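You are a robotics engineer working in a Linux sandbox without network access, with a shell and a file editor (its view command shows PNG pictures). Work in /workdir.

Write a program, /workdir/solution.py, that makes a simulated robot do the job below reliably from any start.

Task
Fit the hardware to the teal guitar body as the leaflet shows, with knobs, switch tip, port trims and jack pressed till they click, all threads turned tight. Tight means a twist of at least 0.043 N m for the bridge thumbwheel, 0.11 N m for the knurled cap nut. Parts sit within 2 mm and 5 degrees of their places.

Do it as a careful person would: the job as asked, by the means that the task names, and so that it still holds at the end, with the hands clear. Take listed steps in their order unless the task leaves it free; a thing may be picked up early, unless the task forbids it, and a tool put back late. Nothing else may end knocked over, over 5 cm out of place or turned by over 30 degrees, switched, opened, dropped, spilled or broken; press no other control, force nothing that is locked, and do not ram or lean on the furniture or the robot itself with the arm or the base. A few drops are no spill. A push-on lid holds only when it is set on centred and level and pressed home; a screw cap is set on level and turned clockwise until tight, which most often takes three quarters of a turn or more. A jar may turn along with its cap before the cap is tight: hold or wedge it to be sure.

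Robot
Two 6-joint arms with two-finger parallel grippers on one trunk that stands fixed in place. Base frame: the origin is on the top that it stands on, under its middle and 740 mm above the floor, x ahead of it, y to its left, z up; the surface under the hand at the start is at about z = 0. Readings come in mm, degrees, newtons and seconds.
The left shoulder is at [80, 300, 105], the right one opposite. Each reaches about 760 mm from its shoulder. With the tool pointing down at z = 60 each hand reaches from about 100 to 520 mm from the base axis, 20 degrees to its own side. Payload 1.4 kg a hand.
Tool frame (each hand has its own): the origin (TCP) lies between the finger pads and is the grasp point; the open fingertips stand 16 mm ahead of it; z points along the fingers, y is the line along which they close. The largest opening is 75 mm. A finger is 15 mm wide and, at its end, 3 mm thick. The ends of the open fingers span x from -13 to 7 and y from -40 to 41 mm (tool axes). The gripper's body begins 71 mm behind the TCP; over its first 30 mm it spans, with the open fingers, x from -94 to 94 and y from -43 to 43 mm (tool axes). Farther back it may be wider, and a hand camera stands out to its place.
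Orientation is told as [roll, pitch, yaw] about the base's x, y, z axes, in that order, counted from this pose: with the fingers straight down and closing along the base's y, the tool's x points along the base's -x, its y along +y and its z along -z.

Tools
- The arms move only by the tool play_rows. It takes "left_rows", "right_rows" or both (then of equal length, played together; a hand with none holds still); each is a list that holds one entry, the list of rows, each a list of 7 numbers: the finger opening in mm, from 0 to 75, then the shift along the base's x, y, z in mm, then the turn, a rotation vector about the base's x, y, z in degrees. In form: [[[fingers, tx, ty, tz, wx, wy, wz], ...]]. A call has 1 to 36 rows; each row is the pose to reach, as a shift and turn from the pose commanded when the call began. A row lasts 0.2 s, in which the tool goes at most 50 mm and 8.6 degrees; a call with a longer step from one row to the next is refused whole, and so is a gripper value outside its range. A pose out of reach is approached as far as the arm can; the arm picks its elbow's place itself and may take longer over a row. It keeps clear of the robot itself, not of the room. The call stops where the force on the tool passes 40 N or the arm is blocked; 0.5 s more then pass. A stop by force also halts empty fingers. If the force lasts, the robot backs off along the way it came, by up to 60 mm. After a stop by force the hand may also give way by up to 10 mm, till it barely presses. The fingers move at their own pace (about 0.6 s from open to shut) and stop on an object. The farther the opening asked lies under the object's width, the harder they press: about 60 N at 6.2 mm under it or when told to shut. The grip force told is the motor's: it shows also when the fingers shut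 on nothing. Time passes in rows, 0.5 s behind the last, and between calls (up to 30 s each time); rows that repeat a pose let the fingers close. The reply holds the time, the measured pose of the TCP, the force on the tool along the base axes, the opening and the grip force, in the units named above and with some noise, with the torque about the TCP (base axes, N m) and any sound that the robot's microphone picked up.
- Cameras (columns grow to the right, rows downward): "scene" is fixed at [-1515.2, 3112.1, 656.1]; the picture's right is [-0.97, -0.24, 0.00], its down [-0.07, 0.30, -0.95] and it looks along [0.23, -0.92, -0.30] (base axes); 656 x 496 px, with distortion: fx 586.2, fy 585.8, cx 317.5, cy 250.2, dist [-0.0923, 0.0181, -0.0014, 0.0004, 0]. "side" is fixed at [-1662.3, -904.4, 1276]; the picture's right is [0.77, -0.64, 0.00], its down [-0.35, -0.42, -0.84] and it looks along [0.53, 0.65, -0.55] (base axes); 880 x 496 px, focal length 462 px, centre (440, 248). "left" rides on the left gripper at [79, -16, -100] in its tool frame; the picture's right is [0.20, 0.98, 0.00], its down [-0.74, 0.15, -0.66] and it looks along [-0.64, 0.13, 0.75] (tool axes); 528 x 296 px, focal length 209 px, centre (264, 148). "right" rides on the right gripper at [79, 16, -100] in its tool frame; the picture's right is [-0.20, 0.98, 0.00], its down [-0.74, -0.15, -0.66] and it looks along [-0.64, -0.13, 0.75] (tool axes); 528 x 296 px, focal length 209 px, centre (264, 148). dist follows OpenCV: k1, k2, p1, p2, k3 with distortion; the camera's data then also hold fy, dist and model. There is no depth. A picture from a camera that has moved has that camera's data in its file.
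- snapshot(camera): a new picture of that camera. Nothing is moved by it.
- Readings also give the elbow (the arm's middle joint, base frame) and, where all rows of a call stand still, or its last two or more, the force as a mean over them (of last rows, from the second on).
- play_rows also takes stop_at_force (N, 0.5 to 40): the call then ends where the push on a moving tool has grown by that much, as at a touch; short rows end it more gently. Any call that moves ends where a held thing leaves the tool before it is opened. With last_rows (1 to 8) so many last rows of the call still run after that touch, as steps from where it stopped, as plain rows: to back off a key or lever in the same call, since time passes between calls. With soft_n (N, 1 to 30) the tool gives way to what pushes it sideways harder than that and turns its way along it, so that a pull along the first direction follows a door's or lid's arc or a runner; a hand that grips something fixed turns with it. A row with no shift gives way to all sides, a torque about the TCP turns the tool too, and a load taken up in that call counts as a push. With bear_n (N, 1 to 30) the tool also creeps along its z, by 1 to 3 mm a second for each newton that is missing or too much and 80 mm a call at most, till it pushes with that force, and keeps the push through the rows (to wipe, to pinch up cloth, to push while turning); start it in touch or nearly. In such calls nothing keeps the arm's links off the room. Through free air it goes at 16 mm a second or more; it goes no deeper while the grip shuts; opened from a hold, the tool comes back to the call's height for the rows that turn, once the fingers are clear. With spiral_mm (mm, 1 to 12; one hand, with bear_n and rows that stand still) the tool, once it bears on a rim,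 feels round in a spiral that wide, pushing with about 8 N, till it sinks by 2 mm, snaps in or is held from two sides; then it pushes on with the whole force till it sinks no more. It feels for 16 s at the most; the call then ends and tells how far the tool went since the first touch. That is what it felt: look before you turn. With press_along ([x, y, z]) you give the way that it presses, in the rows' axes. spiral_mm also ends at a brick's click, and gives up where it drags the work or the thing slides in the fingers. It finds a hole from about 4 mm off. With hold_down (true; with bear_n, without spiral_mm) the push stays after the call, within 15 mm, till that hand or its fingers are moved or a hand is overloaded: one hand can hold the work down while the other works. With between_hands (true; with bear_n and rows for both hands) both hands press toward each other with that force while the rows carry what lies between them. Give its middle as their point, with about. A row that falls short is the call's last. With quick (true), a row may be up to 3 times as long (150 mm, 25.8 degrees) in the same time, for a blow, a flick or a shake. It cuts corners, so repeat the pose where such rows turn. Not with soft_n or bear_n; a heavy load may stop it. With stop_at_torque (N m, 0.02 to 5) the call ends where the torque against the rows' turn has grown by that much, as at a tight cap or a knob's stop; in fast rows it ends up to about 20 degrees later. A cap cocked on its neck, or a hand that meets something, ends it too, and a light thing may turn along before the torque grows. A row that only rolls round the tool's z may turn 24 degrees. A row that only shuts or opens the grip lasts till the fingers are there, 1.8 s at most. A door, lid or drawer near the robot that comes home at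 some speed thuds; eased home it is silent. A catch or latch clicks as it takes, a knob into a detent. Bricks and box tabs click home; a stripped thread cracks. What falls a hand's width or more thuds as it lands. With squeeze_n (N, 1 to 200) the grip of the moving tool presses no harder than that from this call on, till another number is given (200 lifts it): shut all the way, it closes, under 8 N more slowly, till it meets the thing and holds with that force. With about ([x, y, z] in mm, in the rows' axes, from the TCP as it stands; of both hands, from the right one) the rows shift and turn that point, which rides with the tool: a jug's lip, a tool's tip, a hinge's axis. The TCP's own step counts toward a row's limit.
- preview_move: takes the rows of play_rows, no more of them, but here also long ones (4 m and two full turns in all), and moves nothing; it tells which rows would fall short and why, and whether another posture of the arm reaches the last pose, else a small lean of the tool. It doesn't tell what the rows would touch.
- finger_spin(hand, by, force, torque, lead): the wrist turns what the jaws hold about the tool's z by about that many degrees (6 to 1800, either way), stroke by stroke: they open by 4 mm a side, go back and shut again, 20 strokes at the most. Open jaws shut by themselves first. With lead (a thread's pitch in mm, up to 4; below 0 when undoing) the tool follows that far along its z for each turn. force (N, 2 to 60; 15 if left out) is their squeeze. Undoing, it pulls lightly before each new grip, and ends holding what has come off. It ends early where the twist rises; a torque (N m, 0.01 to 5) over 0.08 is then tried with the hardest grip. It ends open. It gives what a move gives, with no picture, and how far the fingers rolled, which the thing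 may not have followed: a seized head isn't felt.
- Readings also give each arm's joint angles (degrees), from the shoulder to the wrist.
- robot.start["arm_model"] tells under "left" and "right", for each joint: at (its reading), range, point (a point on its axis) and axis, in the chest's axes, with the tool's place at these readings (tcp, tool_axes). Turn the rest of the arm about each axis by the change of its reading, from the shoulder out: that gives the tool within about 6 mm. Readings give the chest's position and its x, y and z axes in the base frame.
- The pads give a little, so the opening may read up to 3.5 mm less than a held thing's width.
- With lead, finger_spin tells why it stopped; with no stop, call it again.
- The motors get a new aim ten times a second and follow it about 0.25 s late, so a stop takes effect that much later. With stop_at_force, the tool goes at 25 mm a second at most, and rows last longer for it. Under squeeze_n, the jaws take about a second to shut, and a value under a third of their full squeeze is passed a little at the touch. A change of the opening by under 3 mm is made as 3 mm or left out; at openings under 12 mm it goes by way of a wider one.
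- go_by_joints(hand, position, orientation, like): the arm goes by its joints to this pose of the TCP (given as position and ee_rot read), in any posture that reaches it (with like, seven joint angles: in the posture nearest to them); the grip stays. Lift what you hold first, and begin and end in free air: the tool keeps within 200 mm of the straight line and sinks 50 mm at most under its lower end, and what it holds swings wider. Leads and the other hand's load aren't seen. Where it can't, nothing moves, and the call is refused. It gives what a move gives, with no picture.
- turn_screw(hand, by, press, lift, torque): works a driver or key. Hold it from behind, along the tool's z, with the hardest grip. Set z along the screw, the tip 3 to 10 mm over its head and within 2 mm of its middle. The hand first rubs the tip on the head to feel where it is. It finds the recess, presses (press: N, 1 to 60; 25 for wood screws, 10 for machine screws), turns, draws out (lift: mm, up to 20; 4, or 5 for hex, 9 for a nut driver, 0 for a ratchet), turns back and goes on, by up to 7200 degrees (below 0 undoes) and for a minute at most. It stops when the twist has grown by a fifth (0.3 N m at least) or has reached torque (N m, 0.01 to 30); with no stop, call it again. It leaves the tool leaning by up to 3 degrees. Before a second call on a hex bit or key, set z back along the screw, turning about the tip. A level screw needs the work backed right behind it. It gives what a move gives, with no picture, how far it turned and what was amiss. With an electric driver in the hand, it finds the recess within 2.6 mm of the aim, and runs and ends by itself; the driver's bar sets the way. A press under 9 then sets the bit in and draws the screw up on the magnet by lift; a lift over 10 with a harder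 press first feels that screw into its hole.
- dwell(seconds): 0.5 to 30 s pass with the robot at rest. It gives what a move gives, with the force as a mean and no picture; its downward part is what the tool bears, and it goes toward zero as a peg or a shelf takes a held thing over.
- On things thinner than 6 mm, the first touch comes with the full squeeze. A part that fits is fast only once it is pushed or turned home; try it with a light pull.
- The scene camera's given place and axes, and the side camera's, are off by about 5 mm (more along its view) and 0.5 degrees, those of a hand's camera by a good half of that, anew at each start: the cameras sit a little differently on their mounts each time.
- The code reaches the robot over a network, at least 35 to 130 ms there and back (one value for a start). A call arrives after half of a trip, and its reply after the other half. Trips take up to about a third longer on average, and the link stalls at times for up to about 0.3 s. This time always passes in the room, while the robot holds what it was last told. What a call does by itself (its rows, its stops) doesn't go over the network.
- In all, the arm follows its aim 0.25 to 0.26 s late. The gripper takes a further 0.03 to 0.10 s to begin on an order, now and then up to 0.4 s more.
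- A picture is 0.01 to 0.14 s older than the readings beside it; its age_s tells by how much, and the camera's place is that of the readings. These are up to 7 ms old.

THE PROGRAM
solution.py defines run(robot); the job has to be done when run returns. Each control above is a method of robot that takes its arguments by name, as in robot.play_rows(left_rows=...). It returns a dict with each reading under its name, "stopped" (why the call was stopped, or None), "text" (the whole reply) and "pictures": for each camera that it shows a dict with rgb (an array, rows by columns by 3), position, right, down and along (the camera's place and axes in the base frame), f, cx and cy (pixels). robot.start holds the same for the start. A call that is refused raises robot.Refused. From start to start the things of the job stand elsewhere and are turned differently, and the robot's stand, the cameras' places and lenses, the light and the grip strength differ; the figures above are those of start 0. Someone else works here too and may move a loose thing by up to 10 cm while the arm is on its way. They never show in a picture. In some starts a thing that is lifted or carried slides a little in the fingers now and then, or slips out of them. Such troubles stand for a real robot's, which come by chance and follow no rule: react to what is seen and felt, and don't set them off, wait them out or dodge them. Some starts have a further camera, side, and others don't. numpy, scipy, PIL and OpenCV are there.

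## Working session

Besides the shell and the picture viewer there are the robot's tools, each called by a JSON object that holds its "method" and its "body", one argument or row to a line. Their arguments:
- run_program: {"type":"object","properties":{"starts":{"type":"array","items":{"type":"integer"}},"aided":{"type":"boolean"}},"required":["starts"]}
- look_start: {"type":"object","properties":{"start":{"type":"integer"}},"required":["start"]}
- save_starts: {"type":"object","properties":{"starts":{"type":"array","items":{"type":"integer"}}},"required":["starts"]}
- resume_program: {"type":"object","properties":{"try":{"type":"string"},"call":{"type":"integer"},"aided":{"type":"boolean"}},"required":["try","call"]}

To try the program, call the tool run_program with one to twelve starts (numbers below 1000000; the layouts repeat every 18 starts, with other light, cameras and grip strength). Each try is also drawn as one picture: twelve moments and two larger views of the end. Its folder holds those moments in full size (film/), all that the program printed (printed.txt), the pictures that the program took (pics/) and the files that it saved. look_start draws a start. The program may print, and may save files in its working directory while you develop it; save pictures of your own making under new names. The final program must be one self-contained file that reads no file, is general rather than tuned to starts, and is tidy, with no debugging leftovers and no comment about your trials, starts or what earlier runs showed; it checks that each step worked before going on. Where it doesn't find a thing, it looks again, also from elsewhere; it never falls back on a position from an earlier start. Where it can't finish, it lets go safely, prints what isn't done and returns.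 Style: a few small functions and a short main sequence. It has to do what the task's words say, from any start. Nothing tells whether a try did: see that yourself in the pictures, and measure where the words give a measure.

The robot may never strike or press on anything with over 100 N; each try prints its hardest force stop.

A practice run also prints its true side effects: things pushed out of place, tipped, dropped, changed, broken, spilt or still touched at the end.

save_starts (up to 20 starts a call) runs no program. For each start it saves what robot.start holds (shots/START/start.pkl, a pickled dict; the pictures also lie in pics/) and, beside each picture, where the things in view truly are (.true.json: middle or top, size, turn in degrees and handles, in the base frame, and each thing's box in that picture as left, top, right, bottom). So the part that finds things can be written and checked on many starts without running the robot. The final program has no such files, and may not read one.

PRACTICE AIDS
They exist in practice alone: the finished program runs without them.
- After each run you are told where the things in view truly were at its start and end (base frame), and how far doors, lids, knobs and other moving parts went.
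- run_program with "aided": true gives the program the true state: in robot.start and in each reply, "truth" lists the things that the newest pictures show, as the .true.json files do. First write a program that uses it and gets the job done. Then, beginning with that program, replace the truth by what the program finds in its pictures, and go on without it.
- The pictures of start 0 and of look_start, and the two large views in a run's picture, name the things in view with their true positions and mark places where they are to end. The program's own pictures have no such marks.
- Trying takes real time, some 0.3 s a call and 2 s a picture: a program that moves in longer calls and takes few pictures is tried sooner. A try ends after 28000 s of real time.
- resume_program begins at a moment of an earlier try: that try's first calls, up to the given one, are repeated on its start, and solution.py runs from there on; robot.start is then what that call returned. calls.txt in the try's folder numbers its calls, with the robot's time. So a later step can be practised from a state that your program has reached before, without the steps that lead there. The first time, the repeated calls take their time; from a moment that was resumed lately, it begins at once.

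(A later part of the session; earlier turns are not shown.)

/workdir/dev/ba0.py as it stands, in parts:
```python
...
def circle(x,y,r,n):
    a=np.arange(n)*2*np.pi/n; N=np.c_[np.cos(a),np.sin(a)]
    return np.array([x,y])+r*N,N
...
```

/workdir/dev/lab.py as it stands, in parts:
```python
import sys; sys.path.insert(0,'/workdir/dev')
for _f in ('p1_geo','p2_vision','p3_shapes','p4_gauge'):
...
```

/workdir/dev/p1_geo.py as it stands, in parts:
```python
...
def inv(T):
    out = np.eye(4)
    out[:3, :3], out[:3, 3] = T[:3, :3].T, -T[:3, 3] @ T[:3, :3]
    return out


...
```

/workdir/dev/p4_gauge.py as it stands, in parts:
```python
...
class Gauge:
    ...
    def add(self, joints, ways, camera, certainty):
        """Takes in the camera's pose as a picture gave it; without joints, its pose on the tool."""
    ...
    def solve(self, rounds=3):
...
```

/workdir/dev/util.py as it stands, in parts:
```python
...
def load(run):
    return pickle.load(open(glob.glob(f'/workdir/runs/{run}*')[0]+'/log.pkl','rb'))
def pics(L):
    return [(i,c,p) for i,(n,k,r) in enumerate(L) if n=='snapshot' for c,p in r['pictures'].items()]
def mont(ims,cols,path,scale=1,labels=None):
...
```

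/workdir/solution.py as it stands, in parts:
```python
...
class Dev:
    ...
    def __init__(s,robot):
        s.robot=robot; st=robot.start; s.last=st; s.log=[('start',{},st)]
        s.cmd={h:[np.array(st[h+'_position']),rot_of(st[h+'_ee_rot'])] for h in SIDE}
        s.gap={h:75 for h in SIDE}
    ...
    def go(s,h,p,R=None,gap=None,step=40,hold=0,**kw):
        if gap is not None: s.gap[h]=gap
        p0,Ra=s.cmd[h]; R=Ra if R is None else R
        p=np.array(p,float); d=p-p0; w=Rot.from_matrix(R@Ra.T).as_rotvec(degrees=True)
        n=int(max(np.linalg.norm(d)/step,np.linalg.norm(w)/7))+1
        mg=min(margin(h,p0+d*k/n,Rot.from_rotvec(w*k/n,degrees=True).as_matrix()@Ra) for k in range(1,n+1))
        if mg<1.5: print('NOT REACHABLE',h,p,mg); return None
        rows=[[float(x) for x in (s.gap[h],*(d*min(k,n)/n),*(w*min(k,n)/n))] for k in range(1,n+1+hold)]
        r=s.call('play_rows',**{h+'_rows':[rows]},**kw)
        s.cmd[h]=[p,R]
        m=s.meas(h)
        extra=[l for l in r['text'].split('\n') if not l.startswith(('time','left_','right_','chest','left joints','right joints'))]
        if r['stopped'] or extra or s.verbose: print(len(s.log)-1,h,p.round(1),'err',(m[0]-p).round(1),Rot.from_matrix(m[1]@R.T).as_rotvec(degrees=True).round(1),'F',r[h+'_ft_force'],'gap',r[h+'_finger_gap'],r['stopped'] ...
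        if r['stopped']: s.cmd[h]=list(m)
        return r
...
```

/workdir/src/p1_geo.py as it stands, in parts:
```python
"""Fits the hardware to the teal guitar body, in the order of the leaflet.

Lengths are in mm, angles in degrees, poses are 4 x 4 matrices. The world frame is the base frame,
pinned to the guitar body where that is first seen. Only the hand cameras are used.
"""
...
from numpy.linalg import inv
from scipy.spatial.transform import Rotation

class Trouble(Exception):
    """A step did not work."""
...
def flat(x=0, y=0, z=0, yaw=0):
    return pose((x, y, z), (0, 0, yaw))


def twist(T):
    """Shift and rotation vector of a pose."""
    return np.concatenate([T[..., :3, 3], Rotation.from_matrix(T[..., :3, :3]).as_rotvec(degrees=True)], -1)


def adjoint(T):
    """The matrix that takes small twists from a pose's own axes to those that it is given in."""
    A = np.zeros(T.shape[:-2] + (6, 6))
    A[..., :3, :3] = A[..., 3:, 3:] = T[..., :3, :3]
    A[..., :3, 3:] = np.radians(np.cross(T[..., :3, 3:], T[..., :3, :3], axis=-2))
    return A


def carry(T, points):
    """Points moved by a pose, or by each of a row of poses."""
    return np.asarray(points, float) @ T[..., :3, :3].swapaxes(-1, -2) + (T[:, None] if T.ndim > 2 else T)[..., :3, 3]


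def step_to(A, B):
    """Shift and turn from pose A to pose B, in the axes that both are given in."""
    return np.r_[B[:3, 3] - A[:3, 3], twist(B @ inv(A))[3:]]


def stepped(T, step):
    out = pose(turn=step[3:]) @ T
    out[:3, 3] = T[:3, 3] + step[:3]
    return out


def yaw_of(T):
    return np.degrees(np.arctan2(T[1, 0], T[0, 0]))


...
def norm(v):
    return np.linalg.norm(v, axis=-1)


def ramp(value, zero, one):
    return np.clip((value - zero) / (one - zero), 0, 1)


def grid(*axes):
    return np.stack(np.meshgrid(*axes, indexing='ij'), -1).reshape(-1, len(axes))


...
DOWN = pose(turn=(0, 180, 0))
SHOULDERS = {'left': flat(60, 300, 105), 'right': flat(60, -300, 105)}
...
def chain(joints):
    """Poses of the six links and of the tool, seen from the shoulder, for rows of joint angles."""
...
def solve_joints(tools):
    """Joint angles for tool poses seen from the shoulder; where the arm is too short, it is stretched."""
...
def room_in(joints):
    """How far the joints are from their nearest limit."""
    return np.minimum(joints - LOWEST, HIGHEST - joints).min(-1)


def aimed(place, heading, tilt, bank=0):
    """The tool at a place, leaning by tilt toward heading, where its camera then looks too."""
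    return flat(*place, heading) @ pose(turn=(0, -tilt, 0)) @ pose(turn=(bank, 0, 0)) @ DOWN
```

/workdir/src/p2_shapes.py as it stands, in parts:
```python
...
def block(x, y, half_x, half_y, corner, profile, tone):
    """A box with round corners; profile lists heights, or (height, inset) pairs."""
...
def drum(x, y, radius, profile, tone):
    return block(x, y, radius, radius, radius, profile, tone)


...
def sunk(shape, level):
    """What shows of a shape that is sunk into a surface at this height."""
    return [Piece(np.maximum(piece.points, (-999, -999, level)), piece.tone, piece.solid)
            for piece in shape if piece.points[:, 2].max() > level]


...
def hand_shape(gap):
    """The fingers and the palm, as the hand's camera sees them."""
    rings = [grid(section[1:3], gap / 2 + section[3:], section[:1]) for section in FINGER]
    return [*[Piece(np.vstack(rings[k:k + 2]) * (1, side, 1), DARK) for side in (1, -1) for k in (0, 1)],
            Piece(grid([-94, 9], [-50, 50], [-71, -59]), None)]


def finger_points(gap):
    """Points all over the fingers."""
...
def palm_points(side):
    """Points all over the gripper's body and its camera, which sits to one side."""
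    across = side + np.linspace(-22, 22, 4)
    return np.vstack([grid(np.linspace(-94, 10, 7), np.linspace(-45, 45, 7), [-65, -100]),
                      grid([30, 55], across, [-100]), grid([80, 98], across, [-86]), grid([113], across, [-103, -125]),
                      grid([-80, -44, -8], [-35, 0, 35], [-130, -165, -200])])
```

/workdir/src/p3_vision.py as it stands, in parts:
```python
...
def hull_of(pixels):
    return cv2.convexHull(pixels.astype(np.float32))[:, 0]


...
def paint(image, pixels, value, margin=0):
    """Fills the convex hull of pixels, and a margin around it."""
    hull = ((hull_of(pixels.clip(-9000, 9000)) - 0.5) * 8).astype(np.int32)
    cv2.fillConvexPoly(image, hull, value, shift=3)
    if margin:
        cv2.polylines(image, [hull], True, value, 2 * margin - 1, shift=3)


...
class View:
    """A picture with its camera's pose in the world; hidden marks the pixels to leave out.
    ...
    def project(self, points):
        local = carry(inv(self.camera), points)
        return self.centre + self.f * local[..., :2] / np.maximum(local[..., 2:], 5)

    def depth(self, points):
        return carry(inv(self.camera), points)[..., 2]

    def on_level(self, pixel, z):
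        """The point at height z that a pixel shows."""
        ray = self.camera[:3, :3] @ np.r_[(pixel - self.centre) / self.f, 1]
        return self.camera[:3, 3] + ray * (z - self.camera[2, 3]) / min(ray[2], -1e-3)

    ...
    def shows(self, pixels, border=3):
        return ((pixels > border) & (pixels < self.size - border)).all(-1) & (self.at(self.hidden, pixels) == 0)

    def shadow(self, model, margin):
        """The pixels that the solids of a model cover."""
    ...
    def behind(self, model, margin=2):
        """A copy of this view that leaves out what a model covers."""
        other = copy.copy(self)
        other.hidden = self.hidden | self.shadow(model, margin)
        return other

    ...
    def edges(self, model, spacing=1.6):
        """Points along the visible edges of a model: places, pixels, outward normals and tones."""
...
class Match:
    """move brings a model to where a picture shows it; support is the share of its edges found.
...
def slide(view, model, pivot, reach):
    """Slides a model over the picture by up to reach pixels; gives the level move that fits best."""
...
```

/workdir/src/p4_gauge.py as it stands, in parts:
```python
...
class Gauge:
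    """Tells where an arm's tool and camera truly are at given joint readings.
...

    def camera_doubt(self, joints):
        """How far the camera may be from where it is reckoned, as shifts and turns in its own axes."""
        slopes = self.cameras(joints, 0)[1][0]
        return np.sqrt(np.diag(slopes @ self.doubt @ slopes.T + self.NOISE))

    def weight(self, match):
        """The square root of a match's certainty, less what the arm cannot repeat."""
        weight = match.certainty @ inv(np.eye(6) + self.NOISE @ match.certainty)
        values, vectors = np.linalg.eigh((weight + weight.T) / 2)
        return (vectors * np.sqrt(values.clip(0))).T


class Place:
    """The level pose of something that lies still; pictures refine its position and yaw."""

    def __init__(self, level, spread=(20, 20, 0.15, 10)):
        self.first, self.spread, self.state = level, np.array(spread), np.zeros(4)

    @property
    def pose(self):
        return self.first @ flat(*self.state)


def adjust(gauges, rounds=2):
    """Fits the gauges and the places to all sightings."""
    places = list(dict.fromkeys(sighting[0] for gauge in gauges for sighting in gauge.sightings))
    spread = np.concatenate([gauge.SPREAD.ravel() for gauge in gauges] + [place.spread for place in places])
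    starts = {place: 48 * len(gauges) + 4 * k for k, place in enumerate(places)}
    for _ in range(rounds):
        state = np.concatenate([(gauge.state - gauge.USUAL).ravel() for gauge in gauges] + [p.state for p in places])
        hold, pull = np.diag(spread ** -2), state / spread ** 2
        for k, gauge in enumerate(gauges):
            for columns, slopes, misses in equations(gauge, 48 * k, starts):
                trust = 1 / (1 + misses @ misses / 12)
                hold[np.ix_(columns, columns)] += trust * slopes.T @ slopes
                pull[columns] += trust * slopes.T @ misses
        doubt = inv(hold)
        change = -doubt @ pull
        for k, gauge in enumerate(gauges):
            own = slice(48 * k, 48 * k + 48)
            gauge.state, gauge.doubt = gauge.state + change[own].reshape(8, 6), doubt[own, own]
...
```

```bash
cd /workdir/src && python3 - <<'EOF'
s=open('p4_gauge.py').read()
a=s.index('    def camera_doubt'); 
s=s[:a]+'''    def camera_doubt(self, joints):
        """How far the camera may be from where it is reckoned, as a distance and an angle."""
        slopes = self.cameras(joints, 0)[1]
        squares = ((slopes @ self.doubt) * slopes).sum(-1) + np.diag(self.NOISE)
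        return np.sqrt(squares.reshape(-1, 2, 3).max(-1)).T.squeeze()

    def weight(self, match):
        """The square root of a match's certainty, less what the arm cannot repeat."""
        weight = match.certainty @ inv(np.eye(6) + self.NOISE @ match.certainty)
        values, vectors = np.linalg.eigh((weight + weight.T) / 2)
        return (vectors * np.sqrt(values.clip(0))).T

    def equations(self, sightings):
        """For each sighting: its place, its misses, and their slopes by the gauge and the place."""
        if not sightings:
            return []
        places, *rest = zip(*sightings)
        joints, ways, seen, weights = map(np.array, rest)
        cameras, slopes = self.cameras(joints, ways)
        poses = np.array([place.pose for place in places])
        slopes = np.concatenate([slopes, -adjoint(inv(cameras) @ poses)[..., [0, 1, 2, 5]]], 2)
        return list(zip(places, np.einsum('nab,nb->na', weights, twist(inv(poses @ seen) @ cameras)), weights @ slopes))

    def surprise(self, sighting):
        """How far a sighting is from what was expected, in standard deviations."""
        place, misses, slopes = self.equations([sighting])[0]
        spread = slopes @ block_diag(self.doubt, place.doubt) @ slopes.T + np.eye(6)
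        return np.sqrt(misses @ np.linalg.solve(spread, misses))


class Place:
    """The level pose of something that lies still; pictures refine its position and yaw."""
    SPREAD = np.array([40, 40, 0.15, 20])

    def __init__(self, level):
        self.first, self.state, self.doubt = level, np.zeros(4), np.diag(self.SPREAD ** 2)

    @property
    def pose(self):
        return self.first @ flat(*self.state)


def adjust(gauges, rounds=2):
    """Fits the gauges and the places to all sightings."""
    places = list(dict.fromkeys(sighting[0] for gauge in gauges for sighting in gauge.sightings))
    parts = [*gauges, *places]
    columns = dict(zip(parts, np.split(np.arange(48 * len(gauges) + 4 * len(places)),
                                       np.cumsum([part.state.size for part in parts]))))
    prior = np.concatenate([part.SPREAD.ravel() for part in parts]) ** -2
    for _ in range(rounds):
        state = np.concatenate([(gauge.state - gauge.USUAL).ravel() for gauge in gauges] + [p.state for p in places])
        hold, pull = np.diag(prior), prior * state
        for gauge in gauges:
            equations = [(columns[gauge][42:], weight @ twist(inv(mount) @ gauge.mount), weight)
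                         for mount, weight in gauge.finger_sightings]
            equations += [(np.r_[columns[gauge], columns[place]], misses, slopes)
                          for place, misses, slopes in gauge.equations(gauge.sightings)]
            for own, misses, slopes in equations:
                trust = 1 / (1 + misses @ misses / 12)
                hold[np.ix_(own, own)] += trust * slopes.T @ slopes
                pull[own] += trust * slopes.T @ misses
        doubt = inv(hold)
        for part, own in columns.items():
            part.state = part.state - (doubt[own] @ pull).reshape(part.state.shape)
            part.doubt = doubt[np.ix_(own, own)]
'''
open('p4_gauge.py','w').write(s)
s=open('p1_geo.py').read()
s=s.replace("from scipy.spatial","from scipy.linalg import block_diag\nfrom scipy.spatial")
s=s.replace("""The world frame is the base frame,
pinned to the guitar body where that is first seen. Only the hand cameras are used.""","""The world frame is the base frame.
Only the hand cameras are used.""")
open('p1_geo.py','w').write(s)
EOF
cat > p5_scene.py <<'EOF'


# ------------------------------------------------------------------------------------ the bench

CORNER, EXTENT = np.array([-300, -1150]), np.array([1250, 2300])
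FREE_RADIUS = 440
FIXTURES = [drum(0, 0, 55, [0, 60], None), drum(0, 0, 32, [0, 800], None),
            *[piece for y in (300, -300) for piece in (block(60, y, 40, 105, 5, [0, 25], None),
                                                       drum(60, y, 55, [0, 165], None))]]


def cells(size):
    """The middles of the bench's cells of this size, as rows along x."""
    return (CORNER + size * (grid(*map(np.arange, EXTENT // size)) + 0.5)).reshape(*EXTENT // size, 2)


def raised_to(points, z):
    return np.concatenate([points, np.full(points.shape[:-1] + (1,), z)], -1)


def disc(radius):
    return cv2.getStructuringElement(cv2.MORPH_ELLIPSE, (2 * radius + 1,) * 2)


class Terrain:
    """The heights of everything on the bench, with three widths of margin around it."""
    NARROW, WIDE, VERY_WIDE = range(3)

    def __init__(self, walls, solids):
        heights = np.kron(walls, np.ones((5, 5), np.float32))
        for points in sorted(solids, key=lambda points: points[:, 2].max()):
            paint(heights, (points[:, 1::-1] - CORNER[::-1]) / 2, float(points[:, 2].max()))
        heights = np.maximum(heights, np.kron(walls, np.ones((5, 5), np.float32)))
        self.maps = [cv2.dilate(heights, disc(radius)) for radius in (1, 4, 20)]

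    def clearance(self, points, margin):
        """How high the lowest of each set of points is above what lies under it."""
        index = np.clip((points[..., :2] - CORNER) // 2, 0, EXTENT // 2 - 1).astype(int)
        return (points[..., 2] - self.maps[margin][index[..., 0], index[..., 1]]).min(-1)


@dataclass(eq=False)
class Thing:
    """Something on the bench. Things that ride on one another share a place; loose parts have a rest."""
    kind: Kind
    place: Place
    offset: np.ndarray
    rest: Rest = None
    shape: list = None

    @property
    def pose(self):
        return self.place.pose @ self.offset


def model_of(things):
    things = sorted(things, key=lambda thing: thing.kind is BODY or -thing.pose[2, 3] - thing.kind.height)
    return [(thing.shape or thing.kind.shape, thing.pose) for thing in things]


def things_at(rest, level):
    """The thing that rests at a level pose, and what it carries."""
    place = Place(level)
    riders = [Thing(kind, place, offset, UPRIGHTS[kind]) for kind, offset in PEGS if rest.kind is BOARD]
    return [Thing(rest.kind, place, rest.pose, rest), *riders]


def match_model(view, model, frame, doubt, reach=10):
    """Finds a model near where it is expected, given the doubt about the camera's pose."""
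    distance, angle = 3 * doubt
    start = slide(view, model, frame[:3, 3], int(min(reach + view.f * np.radians(angle), 36)))
    lever = distance + np.radians(angle) * norm(frame[:3, 3] - view.camera[:3, 3])
    spread = 10 + lever, 10 + lever, 1 + lever, 0.3 + angle, 0.3 + angle, 3 + angle
    return fit(view, model, frame, spread, (10, 7, 5, 3, 2, 1.5) if angle > 1.5 else (4, 3, 2, 1.5, 1.5), start)


def seek_body(view, doubt):
    """Finds the guitar body anywhere in a picture, by its openings; gives its pose and the match."""
    teal = view.teal() & (view.hidden == 0)
    if teal.sum() < 1500:
        return np.eye(4), Match(np.eye(4))
    middle = view.on_level(np.median(np.argwhere(teal), 0)[::-1], BODY_TOP)
    pixels = view.project(middle + raised_to(grid(*[np.arange(-360, 361, 4)] * 2), 0))
    image = np.where(view.shows(pixels), view.at(teal, pixels) * 2 - 1, 0).astype(np.float32).reshape(181, 181)
    trials = []
    for yaw in range(0, 360, 6):
        pattern = np.zeros((101, 101), np.float32)
        for piece in BODY.shape[::-1]:
            if piece.tone is None or not piece.solid:
                paint(pattern, carry(flat(yaw=yaw), piece.points)[:, 1::-1] / 4 + 50.5, 0.3 if piece.solid else -1)
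        _, score, _, at = cv2.minMaxLoc(cv2.matchTemplate(image, pattern, cv2.TM_CCORR))
        trials.append((score, flat(*middle + (4 * at[1] - 160, 4 * at[0] - 160, 0), yaw)))
    doubt = np.maximum(doubt, (1, 0.6))
    return max(((T, match_model(view, [(BODY.shape, T)], T, doubt)) for _, T in sorted(trials, key=lambda t: -t[0])[:3]),
               key=lambda found: found[1].support * min(found[1].count, 300))


def blobs(view, known):
    """The outlines of the whole, unexplained patches on the bench top."""
    odd = cv2.morphologyEx((~view.bare()).astype(np.uint8) & ~view.shadow(known, 2), cv2.MORPH_CLOSE, disc(1))
    for outline in cv2.findContours(odd & ~view.hidden, cv2.RETR_EXTERNAL, cv2.CHAIN_APPROX_NONE)[0]:
        pixels = outline[:, 0] + 0.5
        if cv2.contourArea(outline) > 25 and view.shows(pixels[:, None] + grid((-1, 1), (-1, 1)), 1).all():
            yield hull_of((pixels[:, None] + grid((-0.2, 0.2), (-0.2, 0.2))).reshape(-1, 2))


def middle_of(hull):
    moments = cv2.moments(hull)
    return np.array([moments['m10'], moments['m01']]) / moments['m00']


def cover_with(view, hull, rest):
    """Lays a resting thing over a patch in all its turns; gives the overlaps and level poses, best first."""
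    points = np.vstack([carry(thing.offset, thing.kind.points) for thing in things_at(rest, np.eye(4))])
    z, area, trials = points[:, 2].max() / 2, cv2.contourArea(hull), []
    middle = view.on_level(middle_of(hull), z)
    for yaw in np.arange(0, 360 / rest.turns, 5) if rest.turns < ROUND else [0]:
        level = flat(*middle[:2], 0, yaw)
        for _ in range(2):
            outline = hull_of(view.project(carry(level, points)))
            if not 0.4 < cv2.contourArea(outline) / area < 2.5:
                break
            level = pose(middle - view.on_level(middle_of(outline), z)) @ level
        else:
            common = cv2.intersectConvexConvex(outline, hull)[0]
            trials.append((common / (area + cv2.contourArea(outline) - common), level))
    return sorted(trials, key=lambda trial: -trial[0])


def identify(view, hull):
    """The things that a patch shows, or none."""
    best, found = 0.3, []
    if norm(view.on_level(middle_of(hull), 10) - view.camera[:3, 3]) > 520:
        return found
    for rest in RESTS:
        for overlap, level in cover_with(view, hull, rest)[:1]:
            if overlap < 0.62:
                continue
            for turn in (0, 180)[:1 + (rest.turns == 1)]:
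                things = things_at(rest, level @ flat(yaw=turn))
                match = fit(view, model_of(things), level, (5, 5, 0.01, 0.01, 0.01, 5), (4, 3, 2, 1.5))
                note('cand', rest.kind.name, rest.turns, level[:2, 3], overlap, match.support, match.count)  # dev
                if overlap * match.support > best:
                    best, found = overlap * match.support, things_at(rest, match.move @ things[0].place.pose)
    return found


class Scene:
    """What is known of the bench: the things on it, and where its top is bare."""

    def __init__(self, gauges):
        self.gauges, self.things = gauges, []
        self.bare = np.zeros(EXTENT // 10, bool)

    def find(self, kind):
        return [thing for thing in self.things if thing.kind is kind]

    def group(self, place):
        return [thing for thing in self.things if thing.place is place]

    def without(self, view, place):
        """A view that leaves out all but what is at a place."""
        return view.behind(model_of(thing for thing in self.things if thing.place is not place))

    def sight(self, arm, view, place, level, match):
        """Takes in that a picture shows a place at match.move @ level; a place that has moved is renewed."""
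        level = match.move @ level
        sighting = arm.joints, arm.ways, inv(level) @ view.camera, arm.gauge.weight(match)
        surprise = arm.gauge.surprise((place, *sighting))
        note('sight', self.group(place)[-1].kind.name, match.support, match.count, surprise, step_to(place.pose, level))  # dev
        if surprise > 6:
            group, place = self.group(place), Place(flat(*level[:2, 3], place.first[2, 3], yaw_of(level)))
            for thing in group:
                thing.place = place
        arm.gauge.sightings.append((place, *sighting))
        return place

    def recognise(self, arm, view):
        """Finds the known things in a picture and refines the gauges by them; gives the places seen."""
        doubt, seen = arm.gauge.camera_doubt(arm.joints), []
        for place in dict.fromkeys(thing.place for thing in self.things):
            model, own = model_of(self.group(place)), self.without(view, place)
            large = model[-1][0] is BODY.shape
            if norm(place.pose[:3, 3] - view.camera[:3, 3]) > (650 if large else 480):
                continue
            if len(own.edges(model)[0]) >= (150 if large else 20):
                match = match_model(own, model, place.pose, doubt)
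                if match.support > 0.45 and match.count >= (150 if large else 20):
                    seen.append(self.sight(arm, view, place, place.pose, match))
                else:  # dev
                    note('unmatched', self.group(place)[-1].kind.name, match.support, match.count)  # dev
        if not any(body.place in seen for body in self.find(BODY)):
            level, match = seek_body(view, doubt)
            if match.support > 0.55 and match.count > 220:
                self.things += [] if self.find(BODY) else [Thing(BODY, Place(level), np.eye(4))]
                seen.append(self.sight(arm, view, self.find(BODY)[0].place, level, match))
        adjust(self.gauges)
        view.camera = arm.camera
        return seen

    def discover(self, arm, view, seen):
        """Forgets the things that are gone from a picture, and takes in those that are new in it."""
        doubt, bare = arm.gauge.camera_doubt(arm.joints), view.bare()
        if doubt[1] > 0.7:
            return
        for thing in [thing for thing in self.things if thing.rest and thing.place not in seen]:
            covered = view.shadow(model_of([thing]), 0) & ~view.hidden > 0
            if covered.sum() > 60 and bare[covered].mean() > 0.8:
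                note('gone', thing.kind.name, thing.pose[:2, 3])  # dev
                self.things.remove(thing)
        known = model_of(thing for thing in self.things if thing.place in seen or thing.kind is BODY)
        for things in filter(None, (identify(view, hull) for hull in blobs(view, known))):
            place = things[0].place
            match = match_model(view, model_of(things), place.pose, doubt, 1)
            if match.support > 0.4:
                note('new', things[0].kind.name, place.pose[:2, 3], yaw_of(place.pose))  # dev
                self.things = [thing for thing in self.things if not thing.rest or thing.place in seen
                               or norm(thing.place.pose[:2, 3] - place.pose[:2, 3]) > 30] + things
                seen.append(self.sight(arm, view, place, place.pose, match))
        adjust(self.gauges, 1)
        points = raised_to(cells(10), 0)
        pixels = view.project(points)
        bare = cv2.erode(bare | view.shadow(model_of(self.things), 3), disc(1))
        self.bare |= view.shows(pixels) & (view.at(bare, pixels) > 0) & (view.depth(points) > 50) & (view.depth(points) < 650)

    def terrain(self, others=()):
        """Where the top was never seen bare, beyond the arms' free ground, something tall is assumed."""
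        near = np.min([norm(cells(10) - shoulder[:2, 3]) for shoulder in SHOULDERS.values()], 0) < FREE_RADIUS
        unknown = cv2.medianBlur((~self.bare & ~near).astype(np.uint8), 5)
        walls = unknown * np.minimum(90 + 20 * cv2.distanceTransform(unknown, cv2.DIST_L2, 3), 300)
        solids = [carry(T, piece.points) for shape, T in [(FIXTURES, np.eye(4)), *model_of(self.things)]
                  for piece in shape if piece.solid]
        return Terrain(walls, [*solids, *others])
EOF
cat > p6_arm.py <<'EOF'


# ------------------------------------------------------------------------------------ the arms

def read_pose(reply, name):
    T = flat(*reply[name + '_position'])
    T[:3, :3] = Rotation.from_euler('xyz', reply[name + '_ee_rot'], degrees=True).as_matrix()
    return T @ DOWN


def camera_pose(picture):
    T = flat(*picture['position'])
    T[:3, :3] = Rotation.from_matrix(np.array([picture[axis] for axis in ('right', 'down', 'along')]).T).as_matrix()
    return T


@dataclass
class Load:
    """A part in the hand; hold is its pose in the tool's frame."""
    kind: Kind
    hold: np.ndarray
    width: float


class Arm:
    """One arm. All poses that it takes and gives are true ones, as far as the gauge and the last look tell."""

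    def __init__(self, robot, name):
        self.robot, self.name, self.side = robot, name, 1 if name == 'left' else -1
        mount = inv(read_pose(robot.start, name)) @ camera_pose(robot.start['pictures'][name])
        self.gauge = Gauge(SHOULDERS[name], mount)
        self.joints, self.ways, self.correction = np.zeros(6), np.zeros(6), np.eye(4)
        self.opening, self.load = 75, None
        self.take(robot.start)

    def take(self, reply):
        self.reading, self.gap = read_pose(reply, self.name), reply[self.name + '_finger_gap']
        self.force = np.array(reply[self.name + '_ft_force'])
        self.went_by(solve_joints(inv(self.gauge.shoulder) @ self.reading))

    def went_by(self, joints):
        """Follows which side of its play each joint is on."""
        self.ways, self.joints = np.clip(self.ways + (joints - self.joints) / 0.1, -1, 1), joints

    @property
    def tool(self):
        return self.correction @ self.gauge.frames(self.joints, self.ways)[-1, 0]

    @property
    def camera(self):
        return self.tool @ self.gauge.mount

    @property
    def part(self):
        return self.tool @ self.load.hold

    def view(self):
        """A new picture, with the hand itself left out."""
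        view = View(self.robot.snapshot(camera=self.name)['pictures'][self.name], self.camera)
        if len(self.gauge.finger_sightings) < 5 and not self.load:
            self.see_fingers(view)
        return view.behind([(hand_shape(self.gap), self.tool)], 2 if self.gauge.finger_sightings else 8)

    def see_fingers(self, view):
        """Learns how the camera sits on the hand."""
        model = [(hand_shape(self.gap), self.tool)]
        match = fit(view, model, view.camera, (3, 3, 6, 0.4, 0.4, 0.4), (9, 6, 4, 3, 2, 1.5))
        note('fingers', match.support, match.count, twist(inv(view.camera) @ match.move @ view.camera))  # dev
        if match.support > 0.6:
            self.gauge.finger_sightings.append((inv(match.move @ self.tool) @ view.camera, self.gauge.weight(match)))
            adjust([self.gauge], 3)
            view.camera = self.camera

    def play(self, steps, **options):
        """Plays shifts and turns from where the tool is; gives the reply."""
        rows = [[float(self.opening), *map(float, step)] for step in steps]
        try:
            reply = self.robot.play_rows(**{self.name + '_rows': [rows]}, **options)
        except self.robot.Refused as refusal:
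            raise Trouble(f'a move was refused: {refusal}') from refusal
        self.take(reply)
        return reply

    def steps_by(self, path):
        return [step_to(self.reading, T) for T in self.gauge.shoulder @ chain(path)[-1]]

    def joints_for(self, tools):
        """The readings at which the tool will have these poses when it comes straight from here."""
        tools = inv(self.correction) @ tools
        ways = np.clip(self.ways + (self.gauge.joints_for(tools, self.ways) - self.joints) / 0.1, -1, 1)
        return self.gauge.joints_for(tools, ways)

    def reach(self, tool, pace=12, **options):
        """Goes straight to a pose, by pace mm a row; gives the reply."""
        joints = self.joints_for(tool)
        if room_in(joints)[0] < -1.5:
            raise Trouble('a pose is out of reach')
        step = self.steps_by(joints)[0]
        count = int(min(max(norm(step[:3]) / pace, norm(step[3:]) / 5), 34)) + 1
        return self.play([step * min(k / count, 1) for k in range(1, count + 2)], **options)

    def settle(self, tool, tolerance=0.5, tries=5):
        """Goes to a pose and corrects till it is there."""
        for _ in range(tries):
            miss = step_to(self.tool, tool)
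            if norm(miss * (1, 1, 0.6, 0.6, 0.6, 0.6)) < tolerance:
                break
            self.check(self.reach(tool))

    def grip(self, opening, **options):
        self.opening = opening
        return self.play([np.zeros(6)], **options)

    def check(self, reply):
        if reply['stopped']:
            raise Trouble(f"the {self.name} arm was stopped: {reply['stopped']}")

    def above(self, joints, height):
        """The posture higher up: straight up where the arm can, else by its shoulder."""
        tool = self.gauge.frames(joints)[-1, 0]
        straight = self.gauge.joints_for(flat(z=height) @ tool)[0]
        lift = np.degrees(height / norm(tool[:2, 3] - self.gauge.shoulder[:2, 3]))
        return straight if room_in(straight) > 2 else joints - (0, lift, 0, 0, 0, 0)

    def clearances(self, terrain, joints, gap, margin=Terrain.NARROW):
        """How far the fingers with their load, and the rest of the arm, are above the terrain in each posture."""
        frames = self.gauge.frames(joints)
        fingers = finger_points(gap)
        if self.load:
            fingers = np.vstack([fingers, carry(self.load.hold, self.load.kind.points[::3])])
        links = np.concatenate([carry(frames[2], np.linspace(0, (245, 0, 60), 7)), carry(frames[4], [(0, 0, 0)])], 1)
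        return (terrain.clearance(carry(frames[-1], fingers), margin),
                np.minimum(terrain.clearance(carry(frames[-1], palm_points(-16 * self.side)), Terrain.WIDE),
                           terrain.clearance(links, Terrain.VERY_WIDE) - 40))

    def path_to(self, terrain, goal, margin=25):
        """A way by the joints that keeps above the terrain, arching no higher than it has to."""
        along = np.linspace(0, 1, 80)[:, None]
        for lift in (0, 5, 10, 16, 24, 35, 50):
            share = along if lift == 0 else along ** 2 * (3 - 2 * along)
            path = self.joints + share * (goal - self.joints)
            path[:, 1:2] -= lift * np.minimum(1.2 * np.sin(np.pi * along), 1)
            clear = np.minimum(*self.clearances(terrain, path, max(self.gap, self.opening), Terrain.WIDE))
            needed = np.minimum(margin, np.minimum(clear[0] + 150 * along, clear[-1] + 150 * (1 - along)) - 4)[:, 0]
            if (clear >= needed).all() and room_in(path[1:]).min() > -2:
                return path
        raise Trouble('no free way was found')

    def follow(self, path):
        """Moves along rows of joint angles."""
        tools = chain(path)[-1]
        steps = twist(inv(tools[:-1]) @ tools[1:])
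        rows = np.r_[0, np.cumsum(np.maximum(norm(steps[:, :3]) / 36, norm(steps[:, 3:]) / 6.8) + 1e-6)]
        count = int(rows[-1]) + 3
        at = np.interp(np.arange(1, count + 1), [0, 2, count - 2, count], [0, 1, rows[-1] - 1, rows[-1]]
                       if count > 4 else np.array([0, 2, count - 2, count]) * rows[-1] / count)
        path = np.array([np.interp(at, rows, column) for column in path.T]).T
        self.correction = np.eye(4)
        for part in np.array_split(path, count // 23 + 1):
            steps = self.steps_by(part)
            for joints in part[:-1]:
                self.went_by(joints)
            self.check(self.play(steps + steps[-1:]))

    def outlines(self):
        """The arm as solids that the other one has to keep off."""
        frames = self.gauge.frames(self.joints)[:, 0]
        box = grid(*[(-45, 45)] * 3)
        return [carry(frames[-1], np.vstack([palm_points(0), finger_points(75)])),
                *[np.vstack([a[:3, 3] + box, b[:3, 3] + box]) for a, b in zip(frames[1:4], frames[2:5])]]
EOF
cat > p7_cell.py <<'EOF'


# ------------------------------------------------------------------------------------ looking around

SURVEY_CELLS = raised_to(grid(np.arange(40, 720, 25), np.arange(-1000, 1001, 25)), 10)


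def outlooks(arm, count=900):
    """Tool poses from which to look around, and how well each shows each cell of the bench."""
    random, tools, covers = np.random.default_rng(0), [], []
    view = View(arm.robot.start['pictures'][arm.name], arm.gauge.mount).behind([(hand_shape(75), np.eye(4))], 14)
    while len(tools) < count:
        swing, radius, z, turn, tilt, bank = random.uniform((-70, 200, 120, -100, -35, -25), (100, 520, 260, 100, 30, 25))
        base = arm.gauge.shoulder @ flat(yaw=swing * arm.side)
        tool = aimed((*carry(base, (radius, 0, 0))[:2], z), swing * arm.side + turn, tilt, bank)
        if room_in(solve_joints(inv(arm.gauge.shoulder) @ tool)) > 8:
            view.camera = tool @ arm.gauge.mount
            rays = SURVEY_CELLS - view.camera[:3, 3]
            shown = view.shows(view.project(SURVEY_CELLS), 22) & (view.depth(SURVEY_CELLS) > 50)
            tools.append(tool)
            covers.append(shown * ramp(norm(rays), 540, 260) * ramp(-rays[:, 2] / norm(rays), 0.3, 0.6))
    return np.array(tools), np.array(covers, np.float32)


class Cell:
    """Both arms and what they know of the bench. One arm works at a time, the other is parked."""

    def __init__(self, robot):
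        self.arms = [Arm(robot, name) for name in SHOULDERS]
        self.scene = Scene([arm.gauge for arm in self.arms])
        self.outlooks = {arm: outlooks(arm) for arm in self.arms}
        self.unseen, self.parked = np.ones(len(SURVEY_CELLS)), set()

    @property
    def body(self):
        return self.scene.find(BODY)[0]

    def terrain(self, arm):
        """What an arm has to keep clear of, with the other one where it is parked."""
        return self.scene.terrain([solid for other in self.parked - {arm} for solid in other.outlines()])

    def park(self, arm):
        if arm not in self.parked:
            arm.follow(arm.path_to(self.terrain(arm), np.array([100 * arm.side, -25, 125, 60, 0, 0])))
            self.parked.add(arm)

    def travel(self, arm, joints):
        for other in self.arms:
            if other is not arm:
                self.park(other)
        self.parked.discard(arm)
        arm.follow(arm.path_to(self.terrain(arm), joints))

    def look(self, arm):
        """Takes a picture and learns all that it shows; gives the view and the places seen."""
        arm.correction = np.eye(4)
        view = arm.view()
        around = view.behind([(arm.load.kind.shape, arm.part)], 5) if arm.load else view
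        seen = self.scene.recognise(arm, around)
        self.scene.discover(arm, around, seen)
        view.camera = arm.camera
        note('look', arm.name, arm.joints, arm.gauge.camera_doubt(arm.joints), len(seen))  # dev
        dump(self, arm, view)  # dev
        return view, seen

    def look_out(self, arm, wanted, least=0):
        """Looks from where most of the wanted cells show, if that is worth more than least; gives the view."""
        tools, covers = self.outlooks[arm]
        joints = arm.gauge.joints_for(tools)
        worth = covers @ wanted
        order = np.argsort(-worth * np.sqrt(arm.gauge.camera_doubt(joints)[1]) / (200 + norm(joints - arm.joints)))[:200]
        clear = np.minimum(*arm.clearances(self.terrain(arm), joints[order], 75, Terrain.WIDE))
        for best in order[(clear > 50) & (room_in(joints[order]) > 3) & (worth[order] > least)][:5]:
            cover, covers[best] = covers[best].copy(), covers[best] * 0.2
            try:
                arm.opening = 75
                self.travel(arm, joints[best])
            except Trouble:
                continue
            view, _ = self.look(arm)
            index = ((SURVEY_CELLS[:, :2] - CORNER) // 10).astype(int)
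            self.unseen *= 1 - cover * np.where(self.scene.bare[index[:, 0], index[:, 1]], 0.95, 0.5)
            return view
        return None

    def find_body(self):
        teal = np.zeros(len(SURVEY_CELLS))
        for arm in [self.arms[k // 3 % 2] for k in range(18)]:
            view = self.look_out(arm, self.unseen * (SURVEY_CELLS[:, 0] > 150) + 20 * teal)
            if self.scene.find(BODY):
                return arm
            if view:
                pixels = view.project(SURVEY_CELLS)
                teal = np.where(view.shows(pixels), view.at(view.teal(), pixels), teal)
        raise Trouble('the guitar body was not found')

    def near(self, point, radius):
        return ramp(norm(SURVEY_CELLS[:, :2] - point[:2]), radius + 25, radius - 25)

    def survey(self):
        """Finds the body, gauges each arm by it, and looks the bench over."""
        first = self.find_body()
        self.unseen[:] = 1
        for arm in sorted(self.arms, key=lambda arm: arm is not first):
            for _ in range(10):
                if sum(sighting[0] is self.body.place for sighting in arm.gauge.sightings) < 5:
                    self.look_out(arm, self.near(self.body.pose[:3, 3], 130))
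            own = 0.2 + 0.8 * (SURVEY_CELLS[:, 1] * arm.side > 0)
            for _ in range(16):
                if not self.look_out(arm, self.unseen * own * self.near(self.body.pose[:3, 3], 680), 3):
                    break
EOF
cat > p9_main.py <<'EOF'


def run(robot):
    cell = Cell(robot)
    cell.survey()
    checkpoint(cell)  # dev
EOF
cat > ../dev/wrap.py <<'EOF'


# ======== development wrapper
import pickle as _pk, time as _time, os as _os, traceback as _tb, zlib as _zl
_LOG, _TXT, _DUMPS, _T0 = [], [], [], _time.time()
_STATE = dict(base=0, resume=RESUME_FILE)


def _fmt(v):
    if isinstance(v, np.ndarray): return '[' + ' '.join(_fmt(x) for x in v) + ']'
    if isinstance(v, (float, np.floating)): return '%.2f' % v if abs(v) < 10 else '%.1f' % v
    if isinstance(v, (tuple, list)): return '(' + ' '.join(_fmt(x) for x in v) + ')'
    return str(v)


def note(*a):
    _TXT.append('%d %s' % (_STATE['base'] + len(_LOG) - 1, ' '.join(map(_fmt, a))))


def dump(cell, arm, view, **more):
    things = [(t.kind.name, t.pose, t.rest is not None, None if t.shape is None else min(p.points[:, 2].min() for p in t.shape)) for t in cell.scene.things]
    _DUMPS.append(dict(call=_STATE['base'] + len(_LOG) - 1, arm=arm.name, camera=view.camera, tool=arm.tool, gap=arm.gap, things=things, joints=arm.joints,
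                       load=arm.load and (arm.load.kind.name, arm.load.hold), **more))


class _Pick(_pk.Pickler):
    def persistent_id(self, o):
        if isinstance(o, _Robot) or o is _STATE.get('robot'): return ('robot',)
        if isinstance(o, Kind): return ('kind', o.name)
        if isinstance(o, Rest): return ('rest', RESTS.index(o))
        if isinstance(o, type) and o.__name__ in _OWN: return ('class', o.__name__)
        if isinstance(o, dict) and o is _STATE.get('outlooks'): return ('outlooks',)


class _Unpick(_pk.Unpickler):
    def persistent_load(self, p):
        if p[0] == 'robot': return _STATE['robot']
        if p[0] == 'kind': return next(k for k in globals().values() if isinstance(k, Kind) and k.name == p[1])
        if p[0] == 'rest': return RESTS[p[1]]
        if p[0] == 'class': return globals()[p[1]]


_OWN = [k for k, v in list(globals().items()) if isinstance(v, type) and v.__module__ == Trouble.__module__]


def checkpoint(cell, name=''):
    n = _STATE['base'] + len(_LOG) - 1
    _STATE['outlooks'] = cell.outlooks
    note('CHECKPOINT', name, 'real %.0f' % (_time.time() - _T0), 'cpu %.0f' % _time.process_time())
    with open('ck%04d.pkl' % n, 'wb') as f: _Pick(f).dump(cell)


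def restore(path, robot):
    _STATE['robot'] = robot
    import io
    cell = _Unpick(io.BytesIO(path) if isinstance(path, bytes) else open(path, 'rb')).load()
    return cell


class _Robot:
    def __init__(self, robot):
        self._robot, self.start, self.Refused = robot, robot.start, robot.Refused
        self._keep('start', {}, robot.start)

    def _keep(self, name, k, r):
        r = dict(r); r['pictures'] = {c: {a: b for a, b in p.items() if a != 'rgb'} for c, p in r.get('pictures', {}).items()}
        _LOG.append((name, k, r))
        extra = [l for l in r.get('text', '').split('\n') if name != 'start' and name != 'snapshot' and not l.startswith(('time', 'left_', 'right_', 'chest')) and 'joints allow' not in l]
        if extra: note('TEXT', name, ' | '.join(extra)[:400])

    def __getattr__(self, name):
        def call(**k):
            r = getattr(self._robot, name)(**k)
            self._keep(name, k, r)
            return r
        return call


_run = run


def run(robot):
    import builtins
    def _print(*a):
        note('PRINT', *a); builtins.print(*a)
    globals()['print'] = _print
    try:
        robot = _STATE['robot'] = _Robot(robot)
        if _STATE['resume']:
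            _STATE['base'] = RESUME_CALL
            resumed(restore(_STATE['resume'], robot))
        else:
            (globals().get('trial') or _run)(robot)
    except BaseException:
        builtins.print(_tb.format_exc()[-700:]); note(_tb.format_exc())
    finally:
        note('END real %.0f cpu %.0f' % (_time.time() - _T0, _time.process_time()))
        _pk.dump((_STATE['base'], _LOG, _DUMPS), open('log.pkl', 'wb'))
        open('log.txt', 'w').write('\n'.join(_TXT) + '\n')
EOF
cat > ../build.py <<'EOF'
"""build.py final | dev [extra.py] [run:call]"""
import sys,glob,os
parts=sorted(glob.glob('/workdir/src/p*.py'))
src=''.join(open(f).read() for f in parts)
if sys.argv[1]=='final':
    src=''.join(l for l in src.splitlines(True) if not l.rstrip().endswith('# dev'))
else:
    res='RESUME_FILE, RESUME_CALL = None, 0\n'
    for a in sys.argv[2:]:
        if a.endswith('.py'): src+='\n\n'+open(a).read()
        else:
            r,c=a.split(':'); f=glob.glob(f'/workdir/runs/{r}*/ck{int(c):04d}.pkl')[0]
            import base64,zlib
            res='import base64, zlib\nRESUME_FILE, RESUME_CALL = zlib.decompress(base64.b85decode(%r)), %d\n'%(base64.b85encode(zlib.compress(open(f,'rb').read(),9)),int(c))
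    src+='\n'+res+open('/workdir/dev/wrap.py').read()
compile(src,'solution.py','exec')
open('/workdir/solution.py','w').write(src); print(len(src.splitlines()),'lines',len(src),'bytes')
EOF
cat > ../dev/env.py <<'EOF'
"""offline environment: execs the sources with the dev wrapper"""
import sys,glob,pickle,os,time
sys.path.insert(0,'/workdir/dev')
for _f in sorted(glob.glob('/workdir/src/p*.py')): exec(compile(open(_f).read(),_f,'exec'))
RESUME_FILE,RESUME_CALL=None,0
exec(compile(open('/workdir/dev/wrap.py').read(),'/workdir/dev/wrap.py','exec'))
from util import mont
import builtins
np.set_printoptions(precision=2,suppress=True,linewidth=220)
KINDS={k.name:k for k in list(globals().values()) if isinstance(k,Kind)}
TXT=_TXT
def rundir(run): return sorted(glob.glob(f'/workdir/runs/{run}*' if '_' not in run else f'/workdir/runs/{run}'))[0]
class Run:
    def __init__(s,run):
        s.dir=rundir(run); s.base,s.log,s.dumps=pickle.load(open(s.dir+'/log.pkl','rb'))
    def reply(s,call): return s.log[call-s.base][2]
    def picture(s,call,cam=None):
        r=s.reply(call); cam=cam or list(r['pictures'])[0]; p=dict(r['pictures'][cam])
        f=glob.glob(f'{s.dir}/pics/{call:03d}_{cam}.png') or glob.glob(f'{s.dir}/pics/{call-s.base:03d}_{cam}.png')
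        p['rgb']=np.ascontiguousarray(cv2.imread(f[0])[:,:,::-1]); return p
    def dump(s,call): return [d for d in s.dumps if d['call']==call][-1]
    def view(s,d):
        v=View(s.picture(d['call']),d['camera']); return v.behind([(hand_shape(d['gap']),d['tool'])],2)
    def model(s,d):
        m=[(KINDS[n].shape if lv is None else sunk(KINDS[n].shape,lv),T) for n,T,_,lv in sorted(d['things'],key=lambda t:t[0]=='guitar body' or -t[1][2,3]-KINDS[t[0]].height)]
        return ([(KINDS[d['load'][0]].shape,d['tool']@d['load'][1])] if d['load'] else [])+m
    def cell(s,call=None):
        f=sorted(glob.glob(s.dir+'/ck*.pkl'))[-1] if call is None else f'{s.dir}/ck{call:04d}.pkl'
        return restore(f,None)
class Fake:
    """ideal kinematic robot; pictures from a given run's start"""
    class Refused(Exception): pass
    def __init__(s,start): s.start=start; s.r=dict(start)
    def play_rows(s,**k):
        for h in SHOULDERS:
            if h+'_rows' in k:
                T0=read_pose(s.r,h); last=T0; assert len(k[h+'_rows'][0])<=36
                for row in k[h+'_rows'][0]:
                    T=stepped(T0,np.array(row[1:])); d=step_to(last,T); last=T
                    assert norm(d[:3])<50 and norm(d[3:])<8.6,d
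                s.r=dict(s.r); s.r[h+'_position']=T[:3,3]; s.r[h+'_ee_rot']=Rotation.from_matrix((T@inv(DOWN))[:3,:3]).as_euler('xyz',degrees=True); s.r[h+'_finger_gap']=row[0]
        s.r['stopped']=None; return s.r
    def snapshot(s,camera): return s.start
class Replay:
    class Refused(Exception): pass
    def __init__(s,R,at=None):
        s.R=R; s.i=R.base if at is None else at
        s.start=dict(R.reply(s.i)); s.start['pictures']={c:R.picture(s.i,c) for c in s.start['pictures'] if c in SHOULDERS}
        _STATE['base']=s.i; _LOG[:]=[None]
    def __getattr__(s,name):
        def call(**k):
            s.i+=1; _LOG.append(None)
            if s.i-s.R.base>=len(s.R.log): raise EOFError
            n,kk,r=s.R.log[s.i-s.R.base]; assert n==name,(s.i,n,name)
            r=dict(r); r['pictures']={c:s.R.picture(s.i,c) for c in r['pictures']}; return r
        return call
def overlay(view,model,centre=None,half=40,size=300,scale=1,gamma=1):
    im=(255*(np.clip(view.rgb,0,255)/255)**gamma).astype(np.uint8)
    if centre is None: x0,y0,x1,y1=0,0,im.shape[1],im.shape[0]
    else:
        c=view.project(np.array(centre,float)); hp=max(int(half*view.f/max(view.depth(centre),30)),6); scale=size/(2*hp)
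        x0,y0=int(c[0])-hp,int(c[1])-hp;x1,y1=x0+2*hp,y0+2*hp
    M=np.array([[scale,0,-(x0-0.5)*scale-0.5],[0,scale,-(y0-0.5)*scale-0.5]])
    out=cv2.warpAffine(im,M,(int(round((x1-x0)*scale)),int(round((y1-y0)*scale))),flags=cv2.INTER_CUBIC)
    if model:
        P,px,N,t=view.edges(model,spacing=max(5/scale,0.8))
        for (u,v),tt in zip(px,t): cv2.circle(out,(int((u-x0)*scale*8-4),int((v-y0)*scale*8-4)),5,[(255,0,255),(255,0,0),(0,255,0),(0,128,255),(255,255,0),(0,255,255)][tt],-1,cv2.LINE_AA,3)
    return out
EOF
cd /workdir && cat > dev/t1.py <<'EOF'
from env import *
st=pickle.load(open('/workdir/shots/2/start.pkl','rb'))
t=time.time(); c=Cell(Fake(st)); print('init',time.time()-t)
for k in range(4):
    t=time.time(); v=c.look_out(c.arms[k//2],c.unseen); print(time.time()-t,c.arms[k//2].joints)
print('\n'.join(TXT[:30]))
EOF
cd dev && python3 t1.py
```

```text
init 1.3238887786865234
0.33361196517944336 [-17.12  19.47  75.55  79.11   0.03   8.57]
0.31242895126342773 [-27.38  12.54 101.35  79.12 -33.19  55.82]
0.38761377334594727 [-100.  -25.  125.   60.   -0.   -0.]
0.3889014720916748 [-100.  -25.  125.   60.   -0.   -0.]
-1 fingers 0.60 360 [0.22 -4.16 0.23 -1.22 -0.15 0.32]
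-1 look left [-17.1 19.5 75.6 79.1 0.03 8.57] [15.6 3.83] 0
-1 fingers 0.61 357 [0.28 -2.09 0.01 -1.08 -0.14 0.05]
-1 look left [-27.4 12.5 101.4 79.1 -33.2 55.8] [15.4 4.44] 0
```

```bash
cd /workdir/dev && cat > t1.py <<'EOF'
from env import *
ims=[]
for s in (2,5,9,13):
  st=pickle.load(open(f'/workdir/shots/{s}/start.pkl','rb'))
  for h in SHOULDERS:
    a=Arm(Fake(st),h)
    for k in range(3): v=a.view()
    print(s,h,a.gauge.state[7]); v.hidden[:]=0
    im=overlay(v,[(hand_shape(a.gap),a.tool)],scale=1.5,gamma=.6); m=cv2.resize(v.shadow([(hand_shape(a.gap),a.tool)],2),im.shape[1::-1]); im[cv2.Canny(m*255,50,100)>0]=(255,0,0); ims.append(im[100:,100:700])
mont(ims,3,'../tmp/a.png')
print('\n'.join(TXT))
c=Cell(Fake(st))
for a in c.arms:
    try: c.park(a); print(a.joints,a.tool[:3,3]); c.travel(a,np.array([0,10,90,70,0,0.]))
    except Trouble as e: print(e)
EOF
python3 t1.py
```

```text
2 left [-0.05  4.16  0.18  1.24  0.09 -0.32]
2 right [-1.32 -0.03 -0.54  1.25 -0.68 -0.2 ]
5 left [-0.25  4.2  -2.42  1.54  0.21  0.45]
5 right [-0.07  2.78  0.62  1.2  -0.4  -0.26]
9 left [ 1.    5.55 -0.81  1.45  0.19 -0.11]
9 right [ 1.04  3.1   8.34  1.42 -0.32 -0.46]
13 left [1.27 5.09 2.04 1.45 0.27 0.21]
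13 right [ 0.88  4.42  2.94  1.47 -0.08 -0.05]
-1 fingers 0.60 359 [0.23 -4.13 -0.11 -1.27 -0.16 0.33]
-1 fingers 0.62 360 [0.36 -2.14 0.09 -1.09 -0.17 0.06]
-1 fingers 0.62 358 [0.43 -1.68 0.01 -0.87 -0.19 0.02]
-1 fingers 0.64 364 [1.24 -0.00 0.60 -1.30 0.74 0.16]
-1 fingers 0.67 365 [-0.92 -1.58 -0.14 -1.03 0.52 0.08]
-1 fingers 0.68 366 [-0.91 -1.29 -0.21 -0.81 0.43 0.02]
-1 fingers 0.67 348 [0.15 -4.33 2.54 -1.70 -0.20 -0.48]
-1 fingers 0.69 349 [0.11 -2.86 0.11 -1.50 -0.14 -0.33]
-1 fingers 0.70 348 [-0.04 -2.17 0.14 -1.14 -0.05 -0.20]
-1 fingers 0.62 364 [0.05 -2.72 -0.53 -1.19 0.42 0.23]
-1 fingers 0.64 364 [-0.66 -1.82 -0.07 -1.00 0.33 0.10]
-1 fingers 0.67 363 [-0.50 -1.55 -0.01 -0.83 0.24 0.05]
-1 fingers 0.64 352 [-0.72 -5.66 0.93 -1.58 -0.32 0.11]
-1 fingers 0.66 351 [0.25 -3.04 0.13 -1.45 -0.21 -0.00]
-1 fingers 0.69 350 [0.10 -2.51 0.03 -1.25 -0.10 -0.03]
-1 fingers 0.63 395 [-1.14 -3.30 -8.24 -1.45 0.36 0.48]
-1 fingers 0.63 394 [-0.59 -1.99 -0.18 -1.22 0.30 0.20]
-1 fingers 0.65 394 [-0.44 -1.29 -0.03 -0.79 0.21 0.04]
-1 fingers 0.66 366 [-1.19 -5.18 -1.96 -1.53 -0.32 -0.23]
-1 fingers 0.68 364 [-0.10 -2.71 0.02 -1.43 -0.12 -0.18]
-1 fingers 0.71 365 [-0.01 -2.03 0.07 -1.11 -0.08 -0.15]
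-1 fingers 0.64 369 [-1.05 -4.54 -2.85 -1.53 0.15 0.06]
-1 fingers 0.65 370 [-0.21 -2.26 0.06 -1.23 0.09 0.05]
-1 fingers 0.68 370 [-0.05 -1.80 0.07 -0.97 0.05 0.04]
[100. -25. 125.  60.   0.   0.] [ 25.8  495.74 116.62]
[-100.  -25.  125.   60.    0.    0.] [  25.8  -495.74  116.62]
```

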